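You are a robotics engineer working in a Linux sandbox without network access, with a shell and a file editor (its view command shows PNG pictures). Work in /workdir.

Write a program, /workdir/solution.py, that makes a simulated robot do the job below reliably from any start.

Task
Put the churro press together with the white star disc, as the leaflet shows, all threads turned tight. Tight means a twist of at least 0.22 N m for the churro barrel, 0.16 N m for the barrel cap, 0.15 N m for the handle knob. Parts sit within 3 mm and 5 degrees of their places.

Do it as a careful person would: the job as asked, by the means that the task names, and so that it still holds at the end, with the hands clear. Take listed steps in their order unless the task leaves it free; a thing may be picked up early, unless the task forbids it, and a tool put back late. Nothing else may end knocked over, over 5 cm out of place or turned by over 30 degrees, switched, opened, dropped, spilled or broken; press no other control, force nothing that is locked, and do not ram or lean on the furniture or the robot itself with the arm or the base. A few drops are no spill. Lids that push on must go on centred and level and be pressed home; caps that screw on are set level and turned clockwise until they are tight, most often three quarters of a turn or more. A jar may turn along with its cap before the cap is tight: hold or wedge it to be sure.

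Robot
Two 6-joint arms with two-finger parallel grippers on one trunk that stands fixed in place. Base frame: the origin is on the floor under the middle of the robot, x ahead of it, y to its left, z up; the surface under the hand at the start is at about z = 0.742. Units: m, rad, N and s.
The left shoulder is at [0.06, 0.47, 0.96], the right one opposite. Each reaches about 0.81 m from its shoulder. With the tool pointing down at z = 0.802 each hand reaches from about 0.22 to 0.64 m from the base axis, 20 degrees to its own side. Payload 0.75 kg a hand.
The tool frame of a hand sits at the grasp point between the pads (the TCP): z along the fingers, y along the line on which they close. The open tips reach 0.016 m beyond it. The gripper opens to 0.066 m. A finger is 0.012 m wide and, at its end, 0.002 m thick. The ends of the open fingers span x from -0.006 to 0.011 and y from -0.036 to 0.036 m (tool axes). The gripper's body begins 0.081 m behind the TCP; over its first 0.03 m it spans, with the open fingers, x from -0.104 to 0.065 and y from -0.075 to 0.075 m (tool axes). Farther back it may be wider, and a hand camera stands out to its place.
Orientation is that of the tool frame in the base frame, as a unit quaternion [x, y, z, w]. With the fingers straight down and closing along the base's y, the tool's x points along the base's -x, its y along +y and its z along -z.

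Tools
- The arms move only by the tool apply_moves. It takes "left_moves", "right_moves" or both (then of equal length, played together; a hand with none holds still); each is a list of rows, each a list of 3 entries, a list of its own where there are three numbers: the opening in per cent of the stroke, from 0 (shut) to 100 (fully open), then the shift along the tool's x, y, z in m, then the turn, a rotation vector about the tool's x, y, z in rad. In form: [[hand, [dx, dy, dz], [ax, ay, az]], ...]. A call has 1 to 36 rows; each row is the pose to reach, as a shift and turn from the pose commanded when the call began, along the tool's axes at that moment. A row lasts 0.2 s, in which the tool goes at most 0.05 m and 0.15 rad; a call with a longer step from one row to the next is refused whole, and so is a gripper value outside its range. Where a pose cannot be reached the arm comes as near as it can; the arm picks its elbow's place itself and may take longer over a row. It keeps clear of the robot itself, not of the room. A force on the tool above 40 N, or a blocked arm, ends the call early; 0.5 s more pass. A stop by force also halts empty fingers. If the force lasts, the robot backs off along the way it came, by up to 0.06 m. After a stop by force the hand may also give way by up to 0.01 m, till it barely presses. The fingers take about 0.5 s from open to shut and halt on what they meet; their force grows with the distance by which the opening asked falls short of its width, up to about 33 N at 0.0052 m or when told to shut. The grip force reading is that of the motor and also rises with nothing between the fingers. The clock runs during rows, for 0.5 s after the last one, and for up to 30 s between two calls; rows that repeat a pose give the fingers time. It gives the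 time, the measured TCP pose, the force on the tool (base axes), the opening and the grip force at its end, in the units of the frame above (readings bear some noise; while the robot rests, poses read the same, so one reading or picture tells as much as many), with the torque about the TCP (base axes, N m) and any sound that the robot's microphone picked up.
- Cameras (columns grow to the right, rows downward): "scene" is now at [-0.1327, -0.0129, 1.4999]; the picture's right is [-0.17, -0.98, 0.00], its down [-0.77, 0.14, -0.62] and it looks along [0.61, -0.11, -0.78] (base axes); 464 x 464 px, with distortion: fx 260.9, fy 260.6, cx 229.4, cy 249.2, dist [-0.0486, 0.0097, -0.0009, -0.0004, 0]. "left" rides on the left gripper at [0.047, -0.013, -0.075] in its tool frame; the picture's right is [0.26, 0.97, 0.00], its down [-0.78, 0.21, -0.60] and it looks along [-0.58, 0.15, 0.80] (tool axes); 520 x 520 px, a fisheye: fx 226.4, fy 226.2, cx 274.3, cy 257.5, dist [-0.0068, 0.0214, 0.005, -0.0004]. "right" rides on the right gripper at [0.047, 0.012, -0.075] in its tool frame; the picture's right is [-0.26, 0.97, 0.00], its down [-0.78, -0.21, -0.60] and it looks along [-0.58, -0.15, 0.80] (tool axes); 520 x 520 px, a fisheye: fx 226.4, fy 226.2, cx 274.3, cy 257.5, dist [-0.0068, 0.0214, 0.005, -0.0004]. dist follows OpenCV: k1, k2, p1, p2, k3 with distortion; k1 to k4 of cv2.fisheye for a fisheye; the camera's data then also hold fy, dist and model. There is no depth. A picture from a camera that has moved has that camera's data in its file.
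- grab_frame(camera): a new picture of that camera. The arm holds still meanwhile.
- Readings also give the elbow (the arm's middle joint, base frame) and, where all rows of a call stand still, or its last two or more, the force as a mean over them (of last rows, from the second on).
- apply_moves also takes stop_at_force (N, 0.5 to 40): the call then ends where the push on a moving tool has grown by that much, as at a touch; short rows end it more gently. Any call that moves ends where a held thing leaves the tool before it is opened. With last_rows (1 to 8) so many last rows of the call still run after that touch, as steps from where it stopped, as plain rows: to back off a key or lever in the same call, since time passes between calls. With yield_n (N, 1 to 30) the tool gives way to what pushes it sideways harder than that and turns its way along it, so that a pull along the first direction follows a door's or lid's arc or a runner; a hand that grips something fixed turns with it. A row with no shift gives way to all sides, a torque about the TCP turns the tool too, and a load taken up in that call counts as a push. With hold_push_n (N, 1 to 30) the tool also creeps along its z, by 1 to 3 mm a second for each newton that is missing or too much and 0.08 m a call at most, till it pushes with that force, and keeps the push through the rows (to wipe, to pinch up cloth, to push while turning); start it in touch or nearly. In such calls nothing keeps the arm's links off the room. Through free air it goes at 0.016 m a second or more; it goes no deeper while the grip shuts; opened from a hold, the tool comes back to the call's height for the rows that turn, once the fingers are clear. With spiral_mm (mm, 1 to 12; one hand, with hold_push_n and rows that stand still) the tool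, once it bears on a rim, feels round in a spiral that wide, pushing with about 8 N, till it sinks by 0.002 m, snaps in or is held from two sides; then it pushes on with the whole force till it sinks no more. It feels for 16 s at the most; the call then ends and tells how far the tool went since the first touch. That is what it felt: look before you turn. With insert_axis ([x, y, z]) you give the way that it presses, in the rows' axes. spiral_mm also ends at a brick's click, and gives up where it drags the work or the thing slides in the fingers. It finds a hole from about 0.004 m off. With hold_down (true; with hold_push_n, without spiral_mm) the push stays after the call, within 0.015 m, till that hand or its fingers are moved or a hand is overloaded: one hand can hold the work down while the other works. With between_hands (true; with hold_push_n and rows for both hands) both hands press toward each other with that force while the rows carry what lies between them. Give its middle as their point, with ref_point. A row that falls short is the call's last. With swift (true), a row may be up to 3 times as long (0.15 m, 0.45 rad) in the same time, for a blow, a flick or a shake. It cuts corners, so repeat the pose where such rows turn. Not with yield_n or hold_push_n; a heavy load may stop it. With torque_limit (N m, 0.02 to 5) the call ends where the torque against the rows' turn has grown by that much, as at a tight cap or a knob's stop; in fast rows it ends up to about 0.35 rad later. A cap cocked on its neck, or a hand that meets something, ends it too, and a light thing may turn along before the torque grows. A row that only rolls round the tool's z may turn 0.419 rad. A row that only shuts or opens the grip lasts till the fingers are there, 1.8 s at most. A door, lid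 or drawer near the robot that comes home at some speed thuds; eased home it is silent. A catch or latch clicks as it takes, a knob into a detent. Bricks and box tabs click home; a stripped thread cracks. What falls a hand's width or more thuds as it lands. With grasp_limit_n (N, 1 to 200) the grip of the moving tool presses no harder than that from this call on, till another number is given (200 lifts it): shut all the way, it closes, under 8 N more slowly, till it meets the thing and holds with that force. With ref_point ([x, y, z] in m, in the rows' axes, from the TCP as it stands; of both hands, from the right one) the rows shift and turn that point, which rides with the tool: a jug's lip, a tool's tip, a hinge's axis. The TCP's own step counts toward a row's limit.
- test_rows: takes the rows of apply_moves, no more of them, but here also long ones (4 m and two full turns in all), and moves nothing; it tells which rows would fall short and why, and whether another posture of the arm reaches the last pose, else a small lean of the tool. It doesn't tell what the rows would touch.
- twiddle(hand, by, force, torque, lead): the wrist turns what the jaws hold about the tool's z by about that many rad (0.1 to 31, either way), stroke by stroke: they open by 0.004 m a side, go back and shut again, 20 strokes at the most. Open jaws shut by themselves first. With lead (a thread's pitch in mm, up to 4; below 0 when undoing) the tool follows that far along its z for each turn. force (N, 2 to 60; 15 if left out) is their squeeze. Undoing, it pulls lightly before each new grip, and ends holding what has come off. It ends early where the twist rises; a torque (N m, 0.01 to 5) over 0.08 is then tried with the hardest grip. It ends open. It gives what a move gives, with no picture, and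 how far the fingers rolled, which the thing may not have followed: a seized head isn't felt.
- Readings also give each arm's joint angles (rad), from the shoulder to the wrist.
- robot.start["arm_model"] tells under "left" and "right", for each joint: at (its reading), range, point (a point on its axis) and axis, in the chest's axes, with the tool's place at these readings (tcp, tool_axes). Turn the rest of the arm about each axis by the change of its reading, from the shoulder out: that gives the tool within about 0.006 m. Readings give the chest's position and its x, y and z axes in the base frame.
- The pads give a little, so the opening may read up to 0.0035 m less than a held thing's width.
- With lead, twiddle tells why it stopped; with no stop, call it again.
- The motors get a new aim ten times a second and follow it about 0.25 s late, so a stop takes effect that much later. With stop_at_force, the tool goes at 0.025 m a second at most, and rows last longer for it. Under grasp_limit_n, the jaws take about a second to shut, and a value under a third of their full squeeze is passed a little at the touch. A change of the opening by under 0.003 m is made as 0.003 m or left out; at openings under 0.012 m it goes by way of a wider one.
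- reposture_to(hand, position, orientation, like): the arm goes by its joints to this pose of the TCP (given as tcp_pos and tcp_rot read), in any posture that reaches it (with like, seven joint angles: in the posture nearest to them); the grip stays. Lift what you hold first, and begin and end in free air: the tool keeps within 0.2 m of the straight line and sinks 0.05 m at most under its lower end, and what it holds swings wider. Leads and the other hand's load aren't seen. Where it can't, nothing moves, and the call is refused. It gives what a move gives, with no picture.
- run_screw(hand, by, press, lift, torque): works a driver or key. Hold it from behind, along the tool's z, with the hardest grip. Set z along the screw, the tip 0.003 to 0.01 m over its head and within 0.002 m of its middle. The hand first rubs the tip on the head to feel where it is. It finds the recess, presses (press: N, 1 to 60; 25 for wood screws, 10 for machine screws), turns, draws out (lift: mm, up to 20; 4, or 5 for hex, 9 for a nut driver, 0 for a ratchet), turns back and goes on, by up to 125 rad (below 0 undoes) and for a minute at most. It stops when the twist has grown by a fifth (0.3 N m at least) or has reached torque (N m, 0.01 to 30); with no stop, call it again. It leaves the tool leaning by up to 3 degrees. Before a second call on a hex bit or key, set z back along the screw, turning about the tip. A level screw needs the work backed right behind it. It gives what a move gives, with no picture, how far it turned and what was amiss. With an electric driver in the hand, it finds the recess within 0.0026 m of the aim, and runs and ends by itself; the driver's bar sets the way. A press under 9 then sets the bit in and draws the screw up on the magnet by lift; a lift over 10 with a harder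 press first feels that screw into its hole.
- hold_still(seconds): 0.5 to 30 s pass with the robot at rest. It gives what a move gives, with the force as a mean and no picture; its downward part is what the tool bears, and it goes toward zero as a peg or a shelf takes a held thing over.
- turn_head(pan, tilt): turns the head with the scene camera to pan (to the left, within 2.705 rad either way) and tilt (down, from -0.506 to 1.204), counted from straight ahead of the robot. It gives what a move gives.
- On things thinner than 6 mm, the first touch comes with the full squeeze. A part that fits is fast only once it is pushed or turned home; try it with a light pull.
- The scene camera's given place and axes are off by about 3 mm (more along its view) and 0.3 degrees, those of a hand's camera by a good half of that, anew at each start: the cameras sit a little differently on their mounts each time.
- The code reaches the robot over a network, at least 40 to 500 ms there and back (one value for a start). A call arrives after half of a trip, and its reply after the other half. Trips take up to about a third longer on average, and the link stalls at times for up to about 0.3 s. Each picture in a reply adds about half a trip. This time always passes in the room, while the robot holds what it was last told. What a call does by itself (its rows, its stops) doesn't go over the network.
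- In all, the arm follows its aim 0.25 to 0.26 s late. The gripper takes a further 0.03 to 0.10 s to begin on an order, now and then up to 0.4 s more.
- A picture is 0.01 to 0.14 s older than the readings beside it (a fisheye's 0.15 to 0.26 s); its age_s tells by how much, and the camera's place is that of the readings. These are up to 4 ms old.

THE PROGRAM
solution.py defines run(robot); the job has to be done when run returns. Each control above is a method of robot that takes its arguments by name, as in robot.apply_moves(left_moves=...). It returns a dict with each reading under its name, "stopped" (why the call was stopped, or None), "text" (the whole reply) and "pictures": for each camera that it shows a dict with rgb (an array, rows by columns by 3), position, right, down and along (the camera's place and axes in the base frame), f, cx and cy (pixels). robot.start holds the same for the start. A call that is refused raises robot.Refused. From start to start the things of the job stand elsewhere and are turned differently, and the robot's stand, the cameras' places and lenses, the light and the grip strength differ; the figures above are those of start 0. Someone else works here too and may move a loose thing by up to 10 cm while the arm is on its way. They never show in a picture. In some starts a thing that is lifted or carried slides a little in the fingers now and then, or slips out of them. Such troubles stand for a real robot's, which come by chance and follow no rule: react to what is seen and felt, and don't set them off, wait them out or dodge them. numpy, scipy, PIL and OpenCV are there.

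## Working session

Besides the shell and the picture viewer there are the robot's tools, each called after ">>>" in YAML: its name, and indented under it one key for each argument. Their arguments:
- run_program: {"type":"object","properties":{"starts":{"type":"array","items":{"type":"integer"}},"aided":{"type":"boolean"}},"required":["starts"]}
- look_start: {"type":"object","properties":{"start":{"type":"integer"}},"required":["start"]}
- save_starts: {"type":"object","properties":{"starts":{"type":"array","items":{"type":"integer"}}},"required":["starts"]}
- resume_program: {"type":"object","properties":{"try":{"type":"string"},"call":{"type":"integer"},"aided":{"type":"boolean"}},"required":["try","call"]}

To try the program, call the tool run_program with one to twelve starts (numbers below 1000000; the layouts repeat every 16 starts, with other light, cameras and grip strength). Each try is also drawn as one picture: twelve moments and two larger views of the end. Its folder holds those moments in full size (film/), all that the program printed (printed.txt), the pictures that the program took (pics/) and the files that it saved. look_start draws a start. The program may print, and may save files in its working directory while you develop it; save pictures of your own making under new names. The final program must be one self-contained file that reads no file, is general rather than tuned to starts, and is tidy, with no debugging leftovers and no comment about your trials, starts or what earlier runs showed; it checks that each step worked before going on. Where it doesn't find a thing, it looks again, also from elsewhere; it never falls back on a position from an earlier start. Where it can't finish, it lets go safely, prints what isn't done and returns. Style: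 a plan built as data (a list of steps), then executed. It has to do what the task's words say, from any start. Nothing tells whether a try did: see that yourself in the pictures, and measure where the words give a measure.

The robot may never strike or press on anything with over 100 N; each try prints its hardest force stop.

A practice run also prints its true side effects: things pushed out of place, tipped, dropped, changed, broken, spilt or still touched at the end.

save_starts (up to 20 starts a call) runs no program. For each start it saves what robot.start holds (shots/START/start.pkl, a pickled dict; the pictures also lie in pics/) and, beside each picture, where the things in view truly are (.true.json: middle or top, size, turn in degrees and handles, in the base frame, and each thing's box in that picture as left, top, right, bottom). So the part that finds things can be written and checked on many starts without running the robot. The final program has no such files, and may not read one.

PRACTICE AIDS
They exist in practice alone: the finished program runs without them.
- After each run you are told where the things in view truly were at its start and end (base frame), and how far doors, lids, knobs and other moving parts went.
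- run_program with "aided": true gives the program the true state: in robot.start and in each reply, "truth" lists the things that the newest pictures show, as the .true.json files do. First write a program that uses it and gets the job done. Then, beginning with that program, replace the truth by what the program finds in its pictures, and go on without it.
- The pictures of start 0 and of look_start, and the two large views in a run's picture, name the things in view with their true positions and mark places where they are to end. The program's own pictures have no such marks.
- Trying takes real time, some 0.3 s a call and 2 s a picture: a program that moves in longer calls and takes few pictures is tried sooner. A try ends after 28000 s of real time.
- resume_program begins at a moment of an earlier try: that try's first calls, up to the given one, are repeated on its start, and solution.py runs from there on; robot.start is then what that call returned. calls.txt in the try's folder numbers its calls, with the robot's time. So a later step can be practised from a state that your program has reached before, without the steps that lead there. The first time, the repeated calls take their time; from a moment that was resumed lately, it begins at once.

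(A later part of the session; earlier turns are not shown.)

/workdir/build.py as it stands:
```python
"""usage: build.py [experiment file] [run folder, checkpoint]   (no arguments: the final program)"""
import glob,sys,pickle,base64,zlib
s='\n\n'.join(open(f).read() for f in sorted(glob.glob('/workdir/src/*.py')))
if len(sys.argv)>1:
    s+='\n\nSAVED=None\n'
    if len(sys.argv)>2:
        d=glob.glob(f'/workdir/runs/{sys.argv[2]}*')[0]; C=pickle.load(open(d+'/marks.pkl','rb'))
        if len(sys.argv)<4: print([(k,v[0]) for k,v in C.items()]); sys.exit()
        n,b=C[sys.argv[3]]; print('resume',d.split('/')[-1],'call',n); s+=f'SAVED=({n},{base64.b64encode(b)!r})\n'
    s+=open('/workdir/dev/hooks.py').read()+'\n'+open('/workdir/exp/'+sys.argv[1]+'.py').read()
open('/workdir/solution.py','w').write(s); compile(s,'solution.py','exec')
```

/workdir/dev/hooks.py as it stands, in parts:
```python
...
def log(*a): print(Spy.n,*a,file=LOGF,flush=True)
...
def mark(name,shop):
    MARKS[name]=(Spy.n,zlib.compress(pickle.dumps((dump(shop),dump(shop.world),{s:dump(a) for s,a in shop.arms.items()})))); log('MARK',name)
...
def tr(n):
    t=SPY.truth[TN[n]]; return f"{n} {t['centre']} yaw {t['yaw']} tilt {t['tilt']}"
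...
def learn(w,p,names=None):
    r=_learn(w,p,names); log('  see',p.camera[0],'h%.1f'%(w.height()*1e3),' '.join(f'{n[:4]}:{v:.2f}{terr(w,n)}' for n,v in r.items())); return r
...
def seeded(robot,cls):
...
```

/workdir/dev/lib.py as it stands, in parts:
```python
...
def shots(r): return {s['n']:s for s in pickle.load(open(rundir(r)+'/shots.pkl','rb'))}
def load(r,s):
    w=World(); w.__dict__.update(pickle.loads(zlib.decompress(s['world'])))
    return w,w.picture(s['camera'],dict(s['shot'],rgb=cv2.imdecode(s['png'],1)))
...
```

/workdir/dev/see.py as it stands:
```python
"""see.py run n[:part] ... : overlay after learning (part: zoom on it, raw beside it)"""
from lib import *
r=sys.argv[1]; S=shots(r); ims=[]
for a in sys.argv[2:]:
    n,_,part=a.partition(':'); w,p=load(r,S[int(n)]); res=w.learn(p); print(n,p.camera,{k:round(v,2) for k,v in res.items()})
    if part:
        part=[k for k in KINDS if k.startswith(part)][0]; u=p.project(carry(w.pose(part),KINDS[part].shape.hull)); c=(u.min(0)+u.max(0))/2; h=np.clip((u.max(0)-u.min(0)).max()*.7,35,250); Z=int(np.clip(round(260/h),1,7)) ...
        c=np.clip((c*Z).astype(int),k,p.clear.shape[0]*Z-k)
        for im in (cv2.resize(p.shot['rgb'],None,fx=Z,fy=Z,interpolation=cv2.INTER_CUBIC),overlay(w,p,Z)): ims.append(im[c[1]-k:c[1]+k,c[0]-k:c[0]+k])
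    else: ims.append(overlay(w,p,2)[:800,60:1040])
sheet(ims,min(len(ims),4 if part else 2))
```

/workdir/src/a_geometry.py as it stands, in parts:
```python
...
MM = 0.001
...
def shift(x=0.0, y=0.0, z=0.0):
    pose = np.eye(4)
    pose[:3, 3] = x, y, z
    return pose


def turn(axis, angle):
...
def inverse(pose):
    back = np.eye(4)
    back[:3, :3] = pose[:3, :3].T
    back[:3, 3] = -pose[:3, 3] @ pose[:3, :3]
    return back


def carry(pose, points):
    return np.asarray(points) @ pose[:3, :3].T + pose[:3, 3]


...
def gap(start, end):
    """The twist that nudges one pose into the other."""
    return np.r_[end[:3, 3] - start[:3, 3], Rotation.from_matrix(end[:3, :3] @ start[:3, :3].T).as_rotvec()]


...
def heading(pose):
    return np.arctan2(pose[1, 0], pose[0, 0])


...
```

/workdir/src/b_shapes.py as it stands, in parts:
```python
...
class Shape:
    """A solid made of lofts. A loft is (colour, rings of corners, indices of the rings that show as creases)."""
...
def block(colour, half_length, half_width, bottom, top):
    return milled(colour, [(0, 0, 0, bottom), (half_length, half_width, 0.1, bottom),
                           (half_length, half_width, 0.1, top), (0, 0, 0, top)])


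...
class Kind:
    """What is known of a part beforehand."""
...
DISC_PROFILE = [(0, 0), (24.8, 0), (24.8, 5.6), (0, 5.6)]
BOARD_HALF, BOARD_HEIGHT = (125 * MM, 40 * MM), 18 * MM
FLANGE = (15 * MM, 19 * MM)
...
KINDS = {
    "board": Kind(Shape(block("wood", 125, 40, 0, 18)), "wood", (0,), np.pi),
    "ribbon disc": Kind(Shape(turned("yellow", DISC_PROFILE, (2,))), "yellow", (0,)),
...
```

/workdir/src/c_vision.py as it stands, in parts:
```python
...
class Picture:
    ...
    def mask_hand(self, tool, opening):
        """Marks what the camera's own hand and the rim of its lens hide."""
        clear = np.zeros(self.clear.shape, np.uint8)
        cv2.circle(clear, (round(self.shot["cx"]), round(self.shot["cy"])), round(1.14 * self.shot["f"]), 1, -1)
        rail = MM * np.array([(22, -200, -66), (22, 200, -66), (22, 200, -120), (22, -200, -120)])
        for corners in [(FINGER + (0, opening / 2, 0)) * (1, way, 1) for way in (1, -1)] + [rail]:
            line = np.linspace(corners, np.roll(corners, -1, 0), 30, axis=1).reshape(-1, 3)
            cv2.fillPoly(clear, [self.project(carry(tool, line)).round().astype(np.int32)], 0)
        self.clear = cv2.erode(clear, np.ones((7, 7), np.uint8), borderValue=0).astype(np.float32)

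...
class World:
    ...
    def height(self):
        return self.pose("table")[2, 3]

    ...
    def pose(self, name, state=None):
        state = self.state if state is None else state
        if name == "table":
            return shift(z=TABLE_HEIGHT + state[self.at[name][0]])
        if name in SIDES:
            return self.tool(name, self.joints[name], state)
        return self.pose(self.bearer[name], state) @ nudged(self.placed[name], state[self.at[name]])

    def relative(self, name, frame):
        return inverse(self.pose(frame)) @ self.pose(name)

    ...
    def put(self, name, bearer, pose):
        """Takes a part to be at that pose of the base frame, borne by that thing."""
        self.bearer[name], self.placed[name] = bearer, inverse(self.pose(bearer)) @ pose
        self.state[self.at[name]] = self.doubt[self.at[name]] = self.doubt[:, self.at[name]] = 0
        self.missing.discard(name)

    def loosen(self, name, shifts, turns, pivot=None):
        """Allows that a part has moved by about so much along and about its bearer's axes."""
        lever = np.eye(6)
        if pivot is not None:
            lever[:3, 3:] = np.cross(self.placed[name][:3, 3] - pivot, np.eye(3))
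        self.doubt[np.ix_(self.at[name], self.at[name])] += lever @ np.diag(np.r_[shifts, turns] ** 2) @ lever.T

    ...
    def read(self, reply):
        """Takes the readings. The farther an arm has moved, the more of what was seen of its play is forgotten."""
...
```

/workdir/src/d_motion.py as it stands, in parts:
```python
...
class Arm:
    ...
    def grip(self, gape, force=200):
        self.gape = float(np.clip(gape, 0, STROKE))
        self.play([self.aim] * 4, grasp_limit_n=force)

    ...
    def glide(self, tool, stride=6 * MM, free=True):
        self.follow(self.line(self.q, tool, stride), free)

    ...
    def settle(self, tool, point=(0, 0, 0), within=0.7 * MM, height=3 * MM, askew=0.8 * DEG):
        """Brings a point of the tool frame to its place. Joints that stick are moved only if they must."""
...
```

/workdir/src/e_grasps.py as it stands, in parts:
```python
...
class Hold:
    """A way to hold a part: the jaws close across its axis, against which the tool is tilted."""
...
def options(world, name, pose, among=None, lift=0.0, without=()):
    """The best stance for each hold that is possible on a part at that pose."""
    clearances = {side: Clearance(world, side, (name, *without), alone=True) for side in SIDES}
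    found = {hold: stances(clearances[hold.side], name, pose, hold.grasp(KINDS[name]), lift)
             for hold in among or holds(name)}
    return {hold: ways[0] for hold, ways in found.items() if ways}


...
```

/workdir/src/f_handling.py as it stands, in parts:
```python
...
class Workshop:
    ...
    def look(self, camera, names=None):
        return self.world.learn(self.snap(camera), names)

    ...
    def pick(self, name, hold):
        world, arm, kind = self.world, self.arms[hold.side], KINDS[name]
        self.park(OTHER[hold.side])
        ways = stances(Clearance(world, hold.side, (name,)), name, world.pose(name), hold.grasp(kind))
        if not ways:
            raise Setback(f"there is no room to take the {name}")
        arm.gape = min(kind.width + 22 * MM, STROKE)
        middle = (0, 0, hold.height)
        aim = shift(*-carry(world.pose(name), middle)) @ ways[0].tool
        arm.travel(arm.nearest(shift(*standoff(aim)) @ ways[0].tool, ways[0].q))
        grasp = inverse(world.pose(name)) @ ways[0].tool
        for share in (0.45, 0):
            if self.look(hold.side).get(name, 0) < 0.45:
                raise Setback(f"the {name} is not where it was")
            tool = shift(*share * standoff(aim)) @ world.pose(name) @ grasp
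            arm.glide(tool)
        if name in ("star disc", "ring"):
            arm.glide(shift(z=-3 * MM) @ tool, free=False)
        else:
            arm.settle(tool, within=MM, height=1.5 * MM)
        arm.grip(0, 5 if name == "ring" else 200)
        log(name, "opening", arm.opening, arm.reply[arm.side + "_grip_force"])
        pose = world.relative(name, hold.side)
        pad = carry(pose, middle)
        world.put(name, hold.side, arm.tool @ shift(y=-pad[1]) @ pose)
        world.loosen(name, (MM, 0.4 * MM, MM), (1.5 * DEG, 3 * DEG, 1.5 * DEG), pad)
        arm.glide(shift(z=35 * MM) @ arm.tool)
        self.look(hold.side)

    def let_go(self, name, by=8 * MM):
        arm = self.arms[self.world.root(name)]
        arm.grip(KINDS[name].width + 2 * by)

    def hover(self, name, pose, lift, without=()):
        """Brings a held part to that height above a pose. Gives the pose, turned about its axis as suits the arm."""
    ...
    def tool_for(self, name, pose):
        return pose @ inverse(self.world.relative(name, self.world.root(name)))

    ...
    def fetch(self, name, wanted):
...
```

View /workdir/dev/v.png

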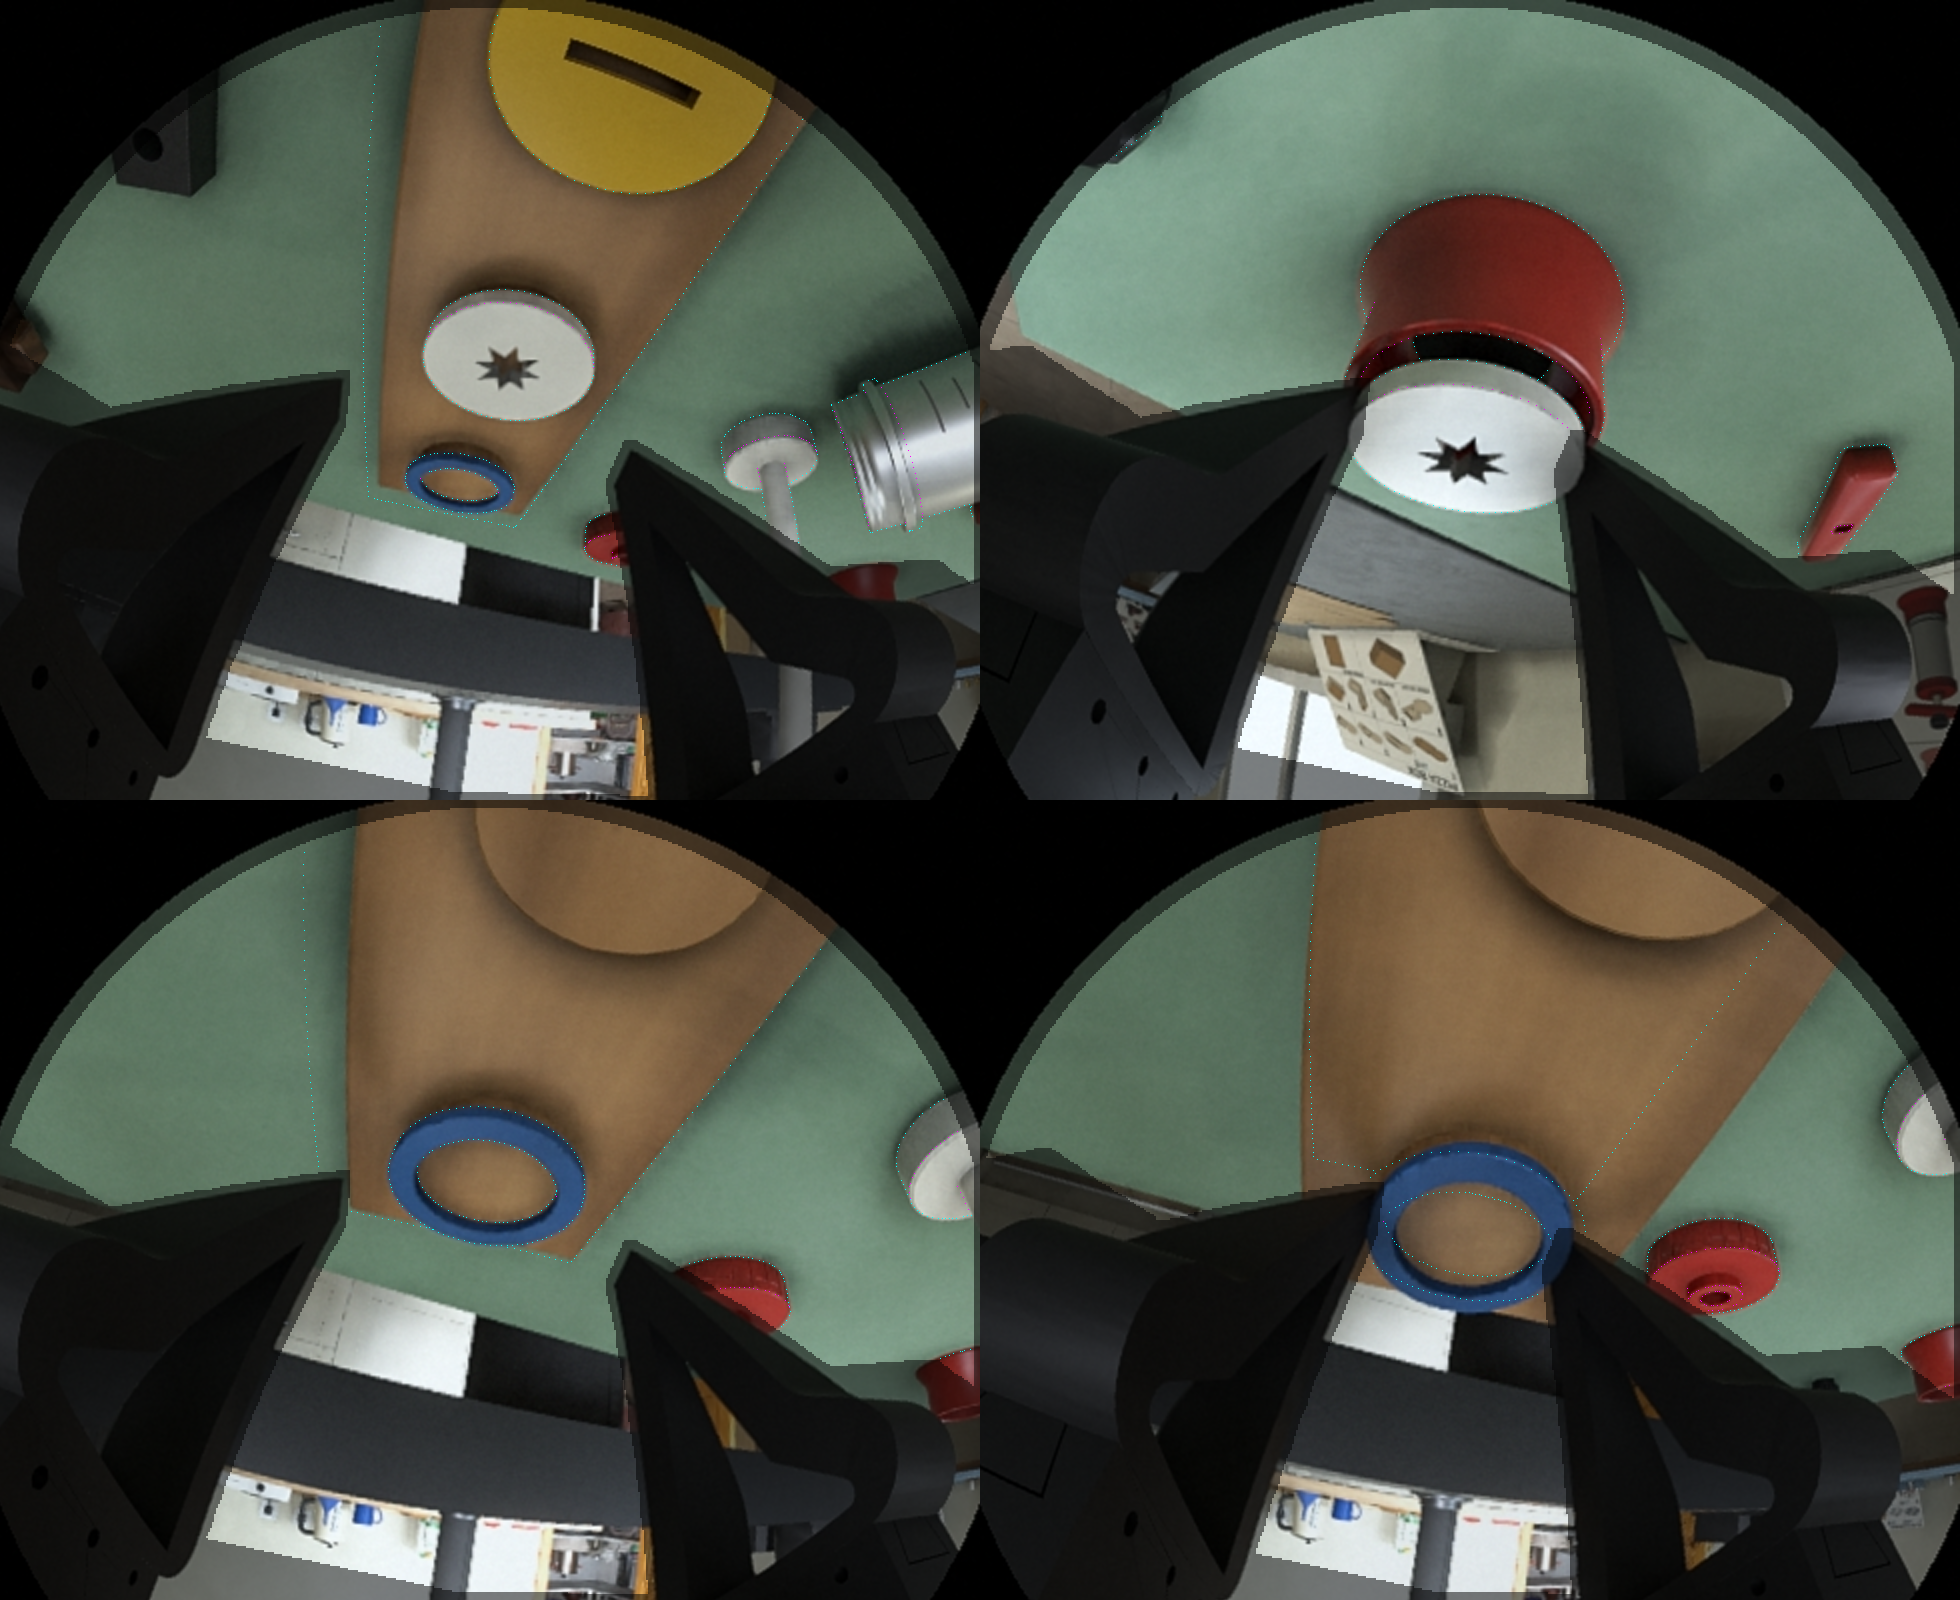

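```bash
cd /workdir; python - <<'E'
p='src/b_shapes.py'; s=open(p).read()
s=s.replace('''    "board": Kind(Shape(block("wood", 125, 40, 0, 18)), "wood", (0,), np.pi),''','''    "board": Kind(Shape(block("wood", 125, 40, 0, 8)), "wood", (0,), np.pi),''')
open(p,'w').write(s)
E
cd dev; python see.py 010 53:foot 65:ring 29:barr 60:board 53:hand 60:cap
```

```text
53 left {'star disc': 0.98, 'foot': 0.66, 'handle': 0.61, 'knob': 0.64}
65 left {'board': 0.38, 'ring': 0.3, 'foot': 1.0, 'plunger': 0.83, 'cap': 0.96}
29 left {'board': 0.81, 'ribbon disc': 1.0, 'star disc': 0.97, 'ring': 1.0, 'barrel': 0.74, 'plunger': 0.52, 'cap': 0.98}
60 left {'board': 0.87, 'ring': 1.0, 'plunger': 0.94, 'cap': 1.0}
53 left {'star disc': 0.98, 'foot': 0.66, 'handle': 0.61, 'knob': 0.64}
60 left {'board': 0.87, 'ring': 1.0, 'plunger': 0.94, 'cap': 1.0}
```

View /workdir/dev/v.png

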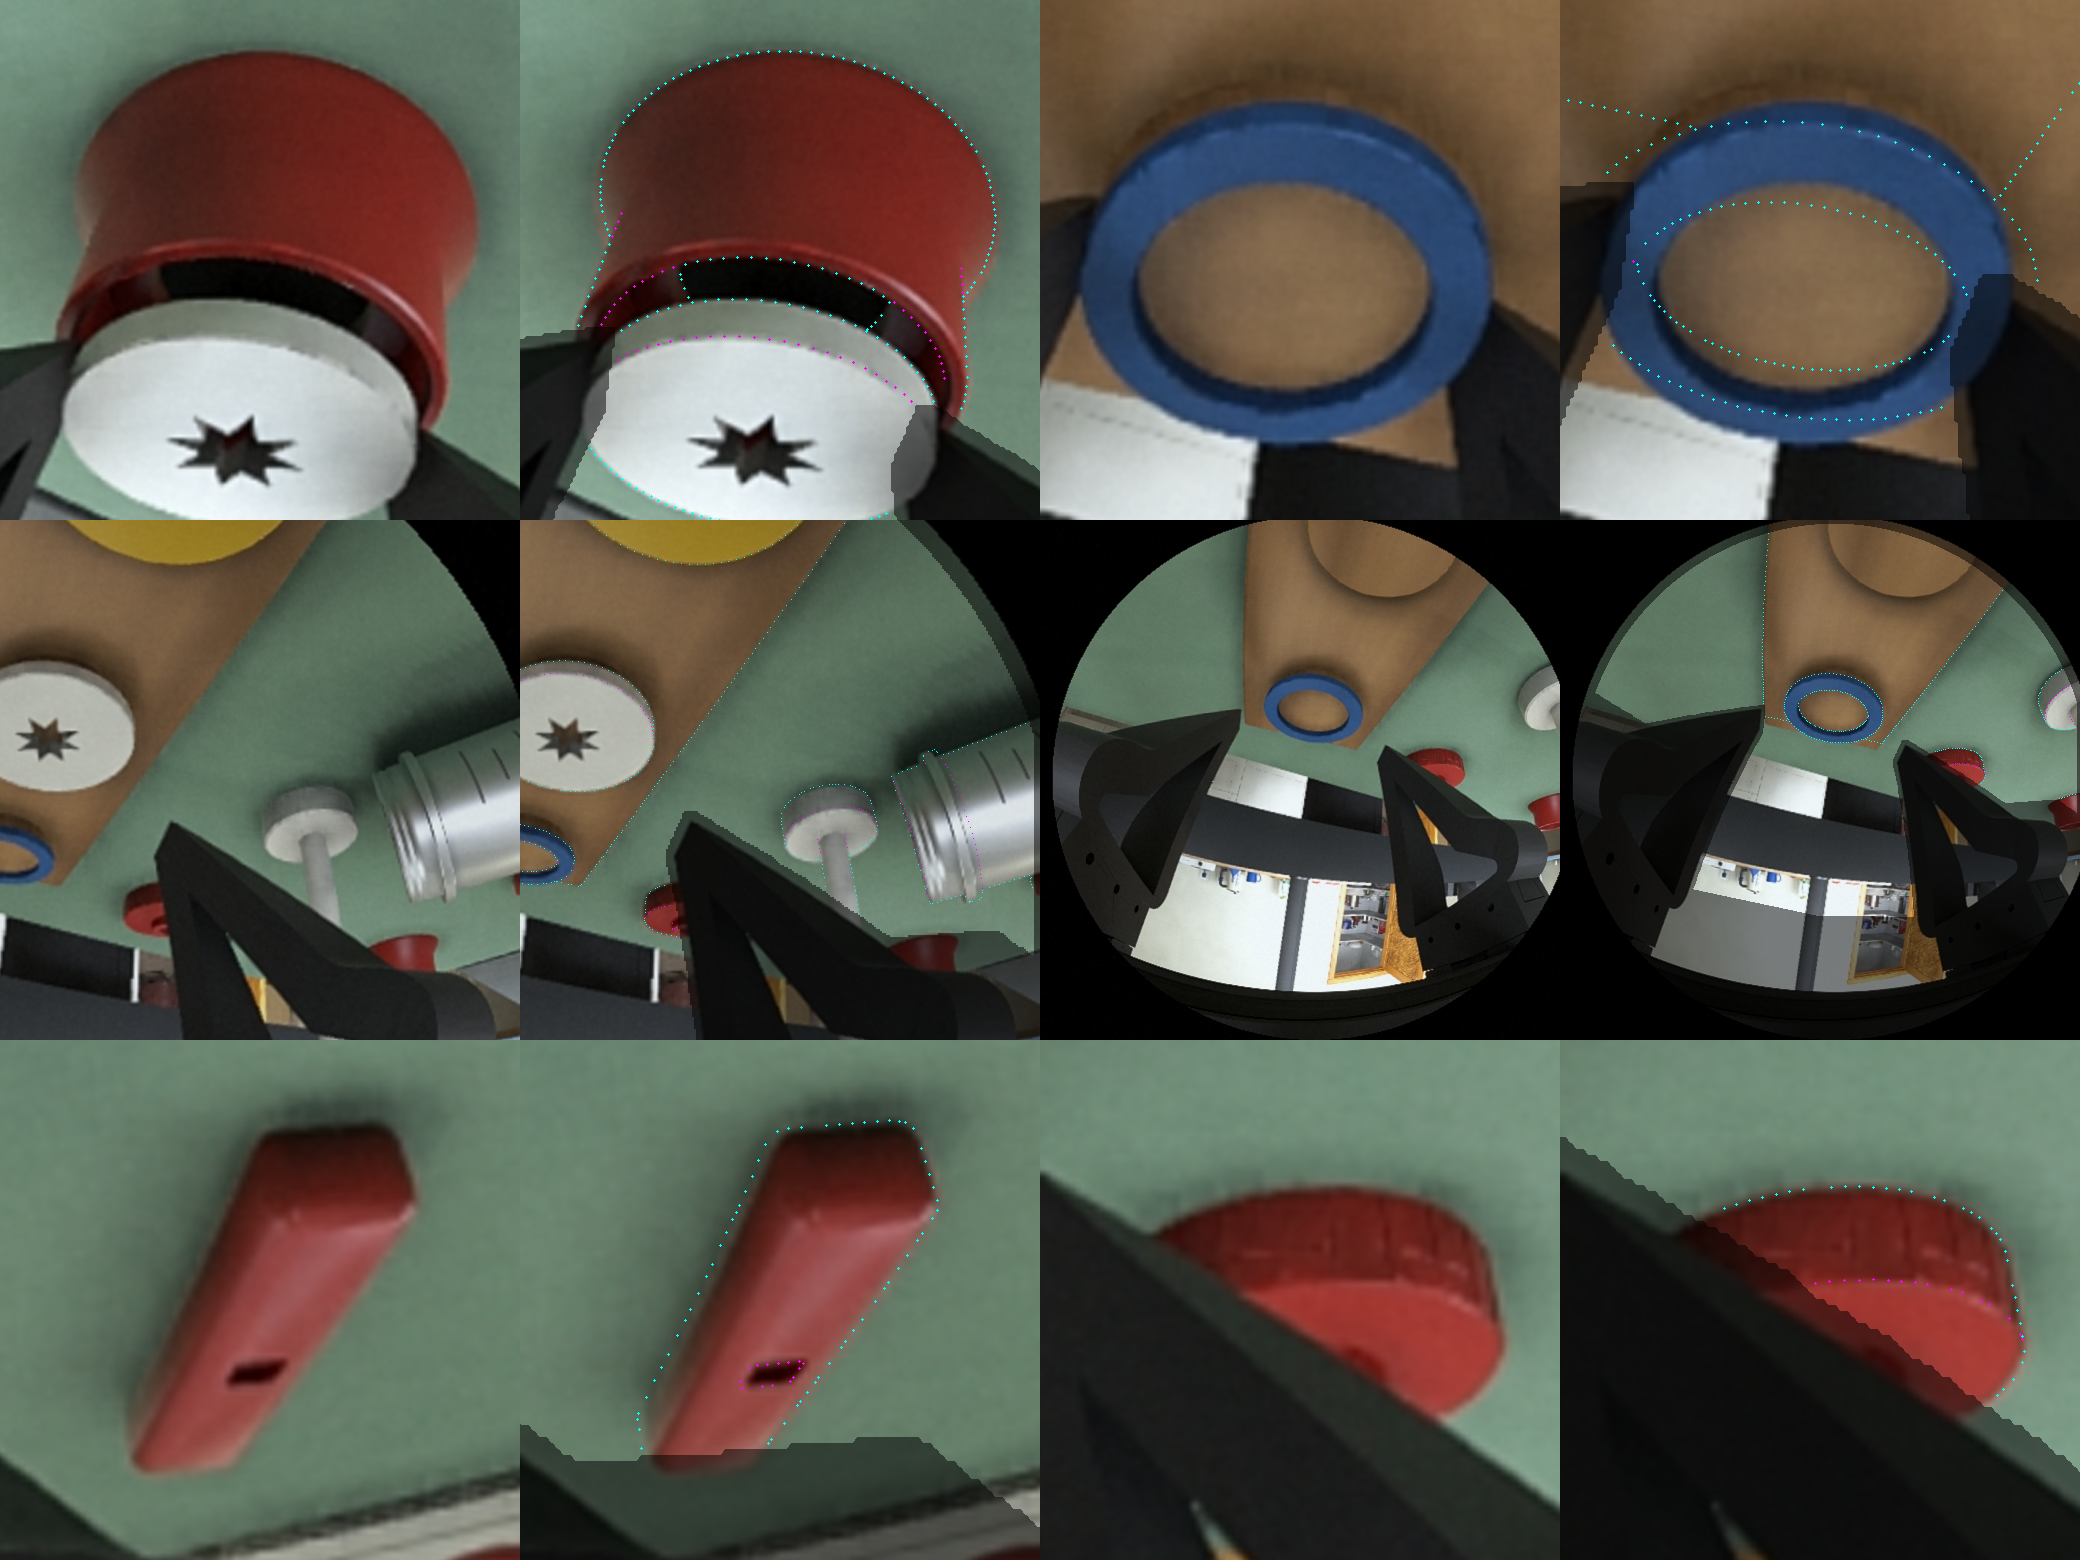

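```bash
cd /workdir; python - <<'E'
p='src/b_shapes.py'; s=open(p).read()
s=s.replace("BOARD_HALF, BOARD_HEIGHT = (125 * MM, 40 * MM), 18 * MM","BOARD_HALF, BOARD_HEIGHT = (125 * MM, 40 * MM), 8 * MM\nPEDESTALS = MM * np.array([(-85, 0, 18), (0, 0, 18), (85, 0, 18)])")
open(p,'w').write(s)
p='src/f_handling.py'; s=open(p).read()
a=s.index('        if name in ("star disc", "ring"):'); b=s.index('        log(name, "opening"')
s=s[:a]+'''        arm.settle(tool, within=MM, height=MM)
        arm.grip(45.5 * MM if name == "ring" else 0)
'''+s[b:]
open(p,'w').write(s)
p='src/c_vision.py'; s=open(p).read()
s=s.replace("(22, -200, -66), (22, 200, -66)","(22, -200, -70), (22, 200, -70)")
open(p,'w').write(s)
E
cat > exp/a.py <<'E'
def main(robot):
    s=seeded(robot,Workshop); w=s.world
    for n in ('star disc','ring'):
        top=lambda: shift(*w.pose('foot')[:2,3],w.height()+.0357)
        a=s.fetch(n,options(w,n,top(),lift=.02,without=('foot',)))
        p=s.hover(n,top(),.02,('foot',)); R=turn('z',heading(p)); s.look(a.side)
        for z in(.004,):
            t=s.tool_for(n,shift(z=z)@top()@R); a.glide(t); log('settle',a.settle(t,height=.0015)); s.look(a.side); log('off',gap(top()@R,w.pose(n))*U,tr(n),tr('foot'))
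        mark('over '+n,s)
        s.let_go(n,.003); w.put(n,'foot',shift(z=-.018 if n!='ring' else -.0125)@top()); w.loosen(n,[.001]*3,[.02]*3)
        a.glide(shift(z=.03)@a.tool); s.look(a.side); log(tr(n),tr('foot')); mark('done '+n,s)
    n='barrel'
    a=s.fetch(n,options(w,n,shift(z=-.015)@top(),[Hold('right',0,.1)],.03,('foot',)))
    p=s.hover(n,top(),.02,('foot',)); s.look(a.side); mark('over barrel',s)
E
python build.py a 010 seen
```

```text
resume 010_start8 call 27
```

>>> resume_program:
  try: "010_start8"
  call: 27
  aided: true

```text
start 8: the program ran to its end; ended at 192 s after 55 calls; force stops 0; side effects: none; picture: runs/011_start8/film.png
truly, at the start (base frame, m): churro press foot middle [0.35, -0.151, 0.751], turned 35.0 degrees; star disc middle [0.409, 0.214, 0.754], turned 100.0 degrees; sealing ring middle [0.325, 0.199, 0.753], turned 100.0 degrees; plunger middle [0.412, 0.092, 0.82], turned 81.0 degrees; cross handle middle [0.517, -0.086, 0.741], turned 161.0 degrees; churro barrel middle [0.504, 0.07, 0.76], turned -19.0 degrees; barrel cap middle [0.299, 0.08, 0.743], turned 175.0 degrees; handle knob middle [0.245, -0.155, 0.743], turned 70.0 degrees; disc board middle [0.409, 0.214, 0.742], turned -80.0 degrees; ribbon disc middle [0.492, 0.23, 0.754], turned 100.0 degrees; clamp bar middle [0.483, 0.329, 0.74], turned -90.0 degrees; leaflet middle [0.731, 0.068, 0.866], turned -75.0 degrees; hoof yoke middle [0.493, 0.404, 0.769], turned -90.0 degrees
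truly, at the end (base frame, m): churro press foot middle [0.359, -0.146, 0.751], turned 37.0 degrees; star disc middle [0.356, -0.145, 0.765], turned -143.0 degrees; sealing ring middle [0.323, 0.2, 0.753], turned 100.0 degrees; plunger middle [0.412, 0.092, 0.82], turned 81.0 degrees; cross handle middle [0.517, -0.086, 0.741], turned 161.0 degrees; churro barrel middle [0.548, 0.152, 0.76], turned -116.0 degrees; barrel cap middle [0.299, 0.08, 0.743], turned 175.0 degrees; handle knob middle [0.245, -0.155, 0.743], turned 70.0 degrees; ribbon disc middle [0.492, 0.231, 0.754], turned 101.0 degrees; leaflet middle [0.731, 0.068, 0.866], turned -75.0 degrees; disc board middle [0.408, 0.215, 0.742], turned -79.0 degrees; clamp bar middle [0.483, 0.329, 0.74], turned -90.0 degrees; wooden post middle [0.328, 0.511, 0.747], turned -90.0 degrees; hoof yoke middle [0.493, 0.404, 0.769], turned -90.0 degrees; wooden brace middle [0.323, 0.711, 0.742], turned -90.0 degrees; ham stand board middle [0.493, 0.654, 0.758], turned -90.0 degrees
truly, parts that move: brown pizza box right front ear turns from 90 (shut) to 0 (open) degrees: -0 at the start, -0 to -0 on the way, -0 at the end
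              ~~~~~~~~~~^^^^^^^^^^^^^^^^^^^^^
  File "solution.py", line 1151, in hover
    arm.travel(arm.nearest(shift(z=lift) @ ways[0].tool, ways[0].q))
    ~~~~~~~~~~^^^^^^^^^^^^^^^^^^^^^^^^^^^^^^^^^^^^^^^^^^^^^^^^^^^^^^
  File "solution.py", line 897, in travel
    self.follow(best[1] or [goal])
    ~~~~~~~~~~~^^^^^^^^^^^^^^^^^^^
  File "solution.py", line 835, in follow
    self.play(aims + aims[-1:])
    ~~~~~~~~~^^^^^^^^^^^^^^^^^^
  File "solution.py", line 824, in play
    raise Setback(f"the {self.side} arm was stopped: {stopped}")
<run_path>.Setback: the right arm was stopped: stopped in row 4 (right hand): the held thing left the tool; the commanded pose is now the measured one
```

```bash
cd /workdir; ./lg
```

```text
27 restored 0.0006406741966518137
27 fetch star disc Hold(side='left', tilt=-0.5235987755982988, height=0.005) None
29 see l h733.2 boar:0.97[-0 -1 -5] ribb:1.00[3 -2 0] star:0.99[2 -1 0] ring:1.00[2 -0 0] barr:0.80[1 -2 0] plun:0.52[1 -1 -0] cap:0.98[1 -1 0]
31 see l h733.8 boar:0.99[-0 -1 -4] ribb:1.00[3 -2 1] star:0.97[2 -1 1] ring:1.00[2 -0 1] barr:0.75[1 -1 0] plun:0.70[1 -2 1] cap:0.99[1 -1 1]
33 star disc opening 0.0485 32.7
35 see l h733.9 boar:0.92[-0 -1 -4] ribb:1.00[3 -1 1] star:0.92[2 -1 -0] ring:0.96[2 -0 1] barr:0.80[1 -1 1] plun:0.89[1 -2 1]
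37 see l h734.2 star:0.89[1 -3 1] foot:0.74[0 -2 1] hand:0.62[2 -4 0] knob:0.48[-0 -2 1]
39 settle True
40 see l h733.7 star:0.97[0 -3 -0] foot:0.69[-0 -2 1] hand:0.56[2 -4 -0] knob:0.36[-0 -3 0]
40 off [-1.45 1.01 2.51 0.17 0.47 0.04] star disc [0.349, -0.15, 0.775] yaw -150.0 tilt 0 foot [0.351, -0.152, 0.751] yaw 36.0 tilt 0
40 MARK over star disc
43 see l h733.7 star:0.12[2 -3 -11] foot:0.65[-0 -2 1] hand:0.59[2 -4 -0] knob:0.33[-0 -3 0]
43 star disc [0.353, -0.147, 0.765] yaw -143.0 tilt 36 foot [0.355, -0.148, 0.751] yaw 37.0 tilt 0
43 MARK done star disc
43 fetch ring Hold(side='left', tilt=-0.5235987755982988, height=0.005) None
45 see l h734.8 boar:0.95[0 -2 -3] ring:1.00[2 -1 2] foot:1.00[0 -2 2] plun:0.99[1 -3 2] cap:0.99[2 -2 2]
47 see l h735.0 boar:0.96[0 -2 -3] ring:1.00[2 -1 2] plun:0.98[1 -3 2] cap:0.99[2 -2 2]
49 ring opening 0.0437 1.6
51 see l h735.2 boar:0.92[1 -2 -3] ring:0.04[4 -4 36] foot:1.00[0 -2 2] plun:0.98[1 -3 2] cap:0.95[2 -2 2]
53 see l h735.0 star:0.29[3 -4 -10] ring:0.00[29 -351 39] foot:0.57[1 -3 2] hand:0.62[3 -5 1] knob:0.52[-0 -3 1]
58 settle True
59 see l h735.0 star:0.09[3 -4 -10] ring:0.00[33 -351 24] foot:0.65[-0 -3 2] hand:0.51[3 -5 1]
59 off [-3.39 -2.19 4.12 0.14 -0.07 0.44] ring [0.323, 0.2, 0.753] yaw 99.0 tilt 0 foot [0.359, -0.146, 0.751] yaw 37.0 tilt 0
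59 MARK over ring
62 see l h735.0 ring:0.00[36 -349 7] foot:0.61[-0 -3 2] hand:0.62[3 -5 1] knob:0.40[-0 -3 1]
62 ring [0.323, 0.2, 0.753] yaw 99.0 tilt 0 foot [0.359, -0.146, 0.751] yaw 37.0 tilt 0
62 MARK done ring
62 fetch barrel Hold(side='right', tilt=-1.5707963267948966, height=0.075) [0.34 0. 0.73]
66 see r h735.6 boar:0.99[1 -3 -2] ribb:0.83[3 -4 2] barr:0.72[1 -4 2] plun:0.76[1 -3 3]
68 see r h735.7 boar:0.98[1 -3 -2] ribb:0.92[2 -4 2] barr:0.80[1 -4 2] plun:0.71[1 -3 3]
78 barrel opening 0.0492 33.2
80 see r h735.7 boar:0.88[1 -3 -2] ribb:0.95[2 -4 2] barr:0.58[1 -5 3] plun:0.89[1 -3 3]
81 > apply_moves stopped in row 4 (right hand): the held thing left the tool; the commanded pose is now the measured one
82 Traceback (most recent call last):
 File "solution.py", line 1227, in run
 try: main(SPY)
 ~~~~^^^^^
 File "solution.py", line 1272, in main
 a=s.fetch(n,options(w,n,shift(z=-.015)@top(),[Hold('right',0,.1)],.03,('foot',)))
 File "solution.py", line 1179, in fetch
 self.set_down(name, station)
 ~~~~~~~~~~~~~^^^^^^^^^^^^^^^
 File "solution.py", line 1160, in set_down
 pose = inverse(world.pose("table")) @ self.hover(name, pose, 25 * MM)
 ~~~~~~~~~~^^^^^^^^^^^^^^^^^^^^^
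 File "solution.py", line 1151, in hover
 arm.travel(arm.nearest(shift(z=lift) @ ways[0].tool, ways[0].q))
 ~~~~~~~~~~^^^^^^^^^^^^^^^^^^^^^^^^^^^^^^^^^^^^^^^^^^^^^^^^^^^^^^
 File "solution.py", line 897, in travel
 self.follow(best[1] or [goal])
 ~~~~~~~~~~~^^^^^^^^^^^^^^^^^^^
 File "solution.py", line 835, in follow
 self.play(aims + aims[-1:])
 ~~~~~~~~~^^^^^^^^^^^^^^^^^^
 File "solution.py", line 824, in play
 raise Setback(f"the {self.side} arm was stopped: {stopped}")
<run_path>.Setback: the right arm was stopped: stopped in row 4 (right hand): the held thing left the tool; the commanded pose is now the measured one

82 cpu 14.915249915
```

```bash
cd /workdir/dev; python see.py 011 40:star 51:ring 68:barr 80:barr; python - <<'E'
import pickle
for n,k,a,r in pickle.load(open('/workdir/runs/011_start8/calls.pkl','rb')):
    if n in(38,39,41,48,49,50): print(n,r.get('left_tcp_pos'),r.get('left_wrist_force'),r.get('left_opening'),r.get('left_grip_force'),a['left_moves'][-1][0],[(t['name'][:6],t['centre'],t['tilt']) for t in r.get('truth',[]) if t['name'] in('churro press foot','sealing ring')])
    if n in(69,70,72,75,77,78,79,81): print(n,r.get('right_tcp_pos'),r['right_joint angles'],r.get('right_wrist_force'),r.get('right_opening'),[(t['name'][:6],t['centre'],t['tilt']) for t in r.get('truth',[]) if t['name'] in('churro barrel')])
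E
```

```text
40 left {'star disc': 0.97, 'foot': 0.69, 'handle': 0.56, 'knob': 0.36}
51 left {'board': 0.92, 'ring': 0.04, 'foot': 1.0, 'plunger': 0.98, 'cap': 0.95}
68 right {'board': 0.98, 'ribbon disc': 0.92, 'barrel': 0.8, 'plunger': 0.71}
80 right {'board': 0.88, 'ribbon disc': 0.95, 'barrel': 0.58, 'plunger': 0.89}
38 [0.3551, -0.1415, 0.7852] [-3.9, 8.2, 4.2] 0.0485 32.7 0.0 [('churro', [0.351, -0.152, 0.751], 0), ('sealin', [0.325, 0.199, 0.753], 0)]
39 [0.3555, -0.1419, 0.7853] [0.9, -1.0, 2.3] 0.0485 32.7 0.0 [('churro', [0.351, -0.152, 0.751], 0), ('sealin', [0.325, 0.199, 0.753], 0)]
41 [0.3547, -0.1413, 0.7815] [-4.4, 8.7, 1.7] 0.0555 0.0 83.60902255639098 [('churro', [0.355, -0.149, 0.751], 0), ('sealin', [0.325, 0.199, 0.753], 0)]
48 [0.3313, 0.2025, 0.7708] [1.0, -0.3, 2.8] 0.0659 0.0 100.0 [('churro', [0.355, -0.148, 0.751], 0), ('sealin', [0.325, 0.199, 0.753], 0)]
49 [0.33, 0.2023, 0.7692] [-2.1, 1.9, 3.7] 0.0437 1.6 68.42105263157895 [('churro', [0.355, -0.148, 0.751], 0), ('sealin', [0.325, 0.199, 0.753], 0)]
50 [0.3303, 0.2013, 0.8034] [-0.5, 0.3, -4.1] 0.0437 0.0 68.42105263157895 [('churro', [0.355, -0.148, 0.751], 0), ('sealin', [0.323, 0.2, 0.753], 0)]
69 [0.5224, 0.0556, 0.774] [0.757, 1.11, 0.0, 0.906, 0.768, 0.478, 0.572] [-7.1, -6.1, 5.5] 0.0659 [('churro', [0.504, 0.07, 0.76], 92)]
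70 [0.5228, 0.0556, 0.7736] [0.757, 1.114, 0.0, 0.904, 0.764, 0.478, 0.585] [-5.3, -6.3, 10.8] 0.0659 [('churro', [0.504, 0.07, 0.76], 92)]
72 [0.5224, 0.0555, 0.7735] [0.757, 1.112, 0.0, 0.909, 0.775, 0.475, 0.56] [2.6, -0.3, 9.4] 0.0655 [('churro', [0.504, 0.07, 0.76], 92)]
75 [0.5226, 0.0558, 0.7739] [0.756, 1.115, 0.0, 0.895, 0.77, 0.49, 0.571] [-6.3, -5.9, 4.5] 0.0659 [('churro', [0.504, 0.07, 0.76], 92)]
77 [0.5225, 0.0556, 0.7735] [0.759, 1.112, 0.0, 0.906, 0.759, 0.476, 0.576] [-0.7, 0.0, 6.3] 0.0648 [('churro', [0.504, 0.07, 0.76], 92)]
78 [0.521, 0.0553, 0.7712] [0.761, 1.114, 0.0, 0.908, 0.752, 0.48, 0.586] [-0.3, -0.7, 5.3] 0.0492 [('churro', [0.503, 0.069, 0.76], 92)]
79 [0.5168, 0.0556, 0.8036] [0.764, 1.04, 0.0, 0.935, 0.682, 0.522, 0.661] [8.7, 7.4, -5.9] 0.0492 [('churro', [0.499, 0.069, 0.792], 92)]
81 [0.5199, 0.0681, 0.8869] [0.766, 0.97, 0.0, 0.794, 0.565, 0.702, 0.826] [0.3, 1.6, 0.5] 0.0 [('churro', [0.548, 0.152, 0.76], 91)]
```

View /workdir/dev/v.png

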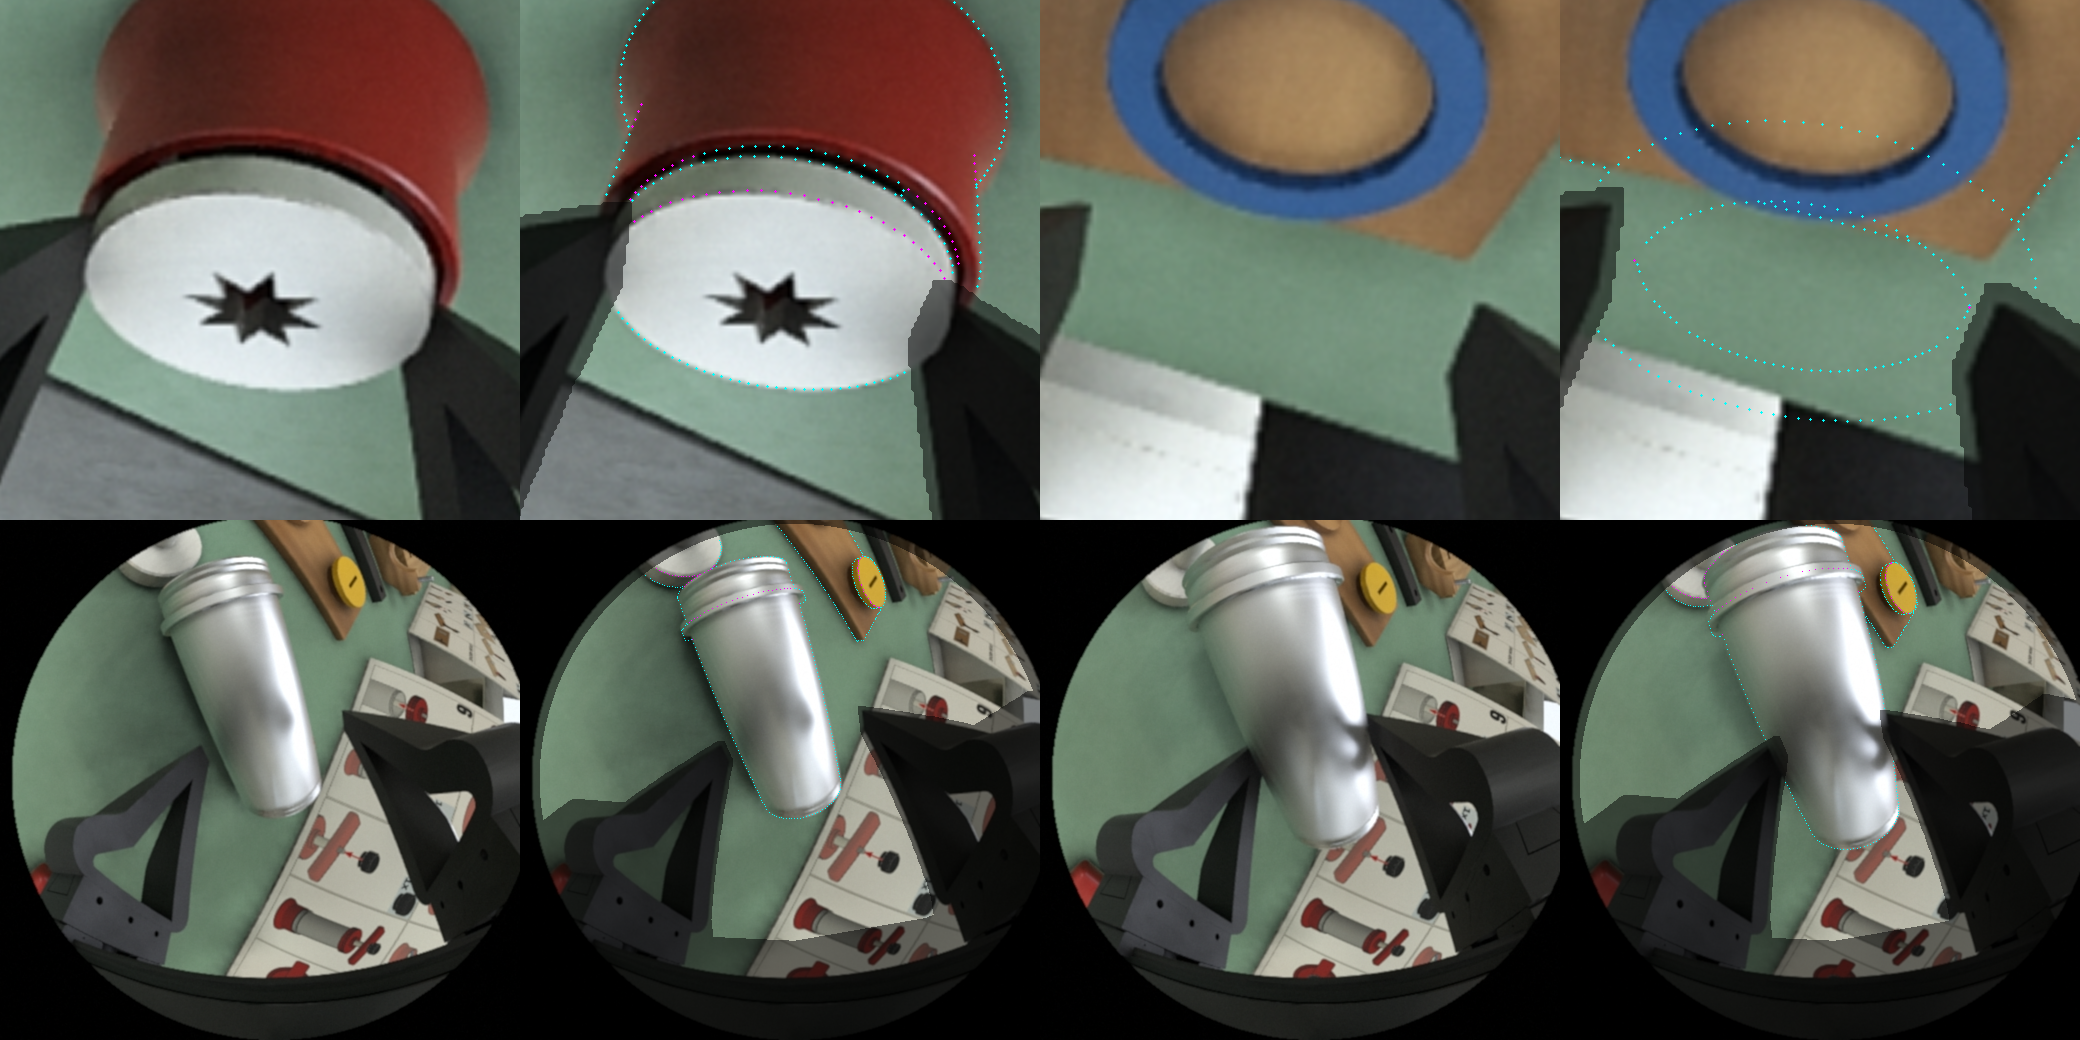

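```bash
cd /workdir/dev; python - <<'E'
from lib import *
S=shots('011'); w,p=load('011',S[80]); w.learn(p); R=w.relative('barrel','right'); print(carry(R,[0,0,.075])*1e3,R[:3,2],w.pose('right')[:3,:3])
w,p=load('011',S[40]); w.learn(p); R=w.relative('star disc','left'); print(R[:3,3]*1e3,R[:3,2],[carry(inverse(R),MM*np.array(c))[2]*1e3 for c in((-2,0,16),(8,0,17),(-6,0,16))])
S=shots('010'); w,p=load('010',S[53]); w.learn(p); R=w.relative('star disc','left'); print(R[:3,3]*1e3,R[:3,2],[carry(inverse(R),MM*np.array(c))[2]*1e3 for c in((-2,0,16),(8,0,17),(-6,0,16))])
E
```

```text
[ 4.405  0.014 11.967] [-1.     0.    -0.006] [[-0.945  0.255  0.205]
 [ 0.326  0.675  0.662]
 [ 0.031  0.692 -0.721]]
[ 4.313  0.243 15.838] [-0.496  0.003 -0.869] [np.float64(2.9877642273829426), np.float64(-2.836874485983392), np.float64(4.9702043264787905)]
[ 3.014  0.12  13.004] [-0.503  0.006 -0.864] [np.float64(-0.07068241214866142), np.float64(-5.961325043534062), np.float64(1.9397783648006546)]
```

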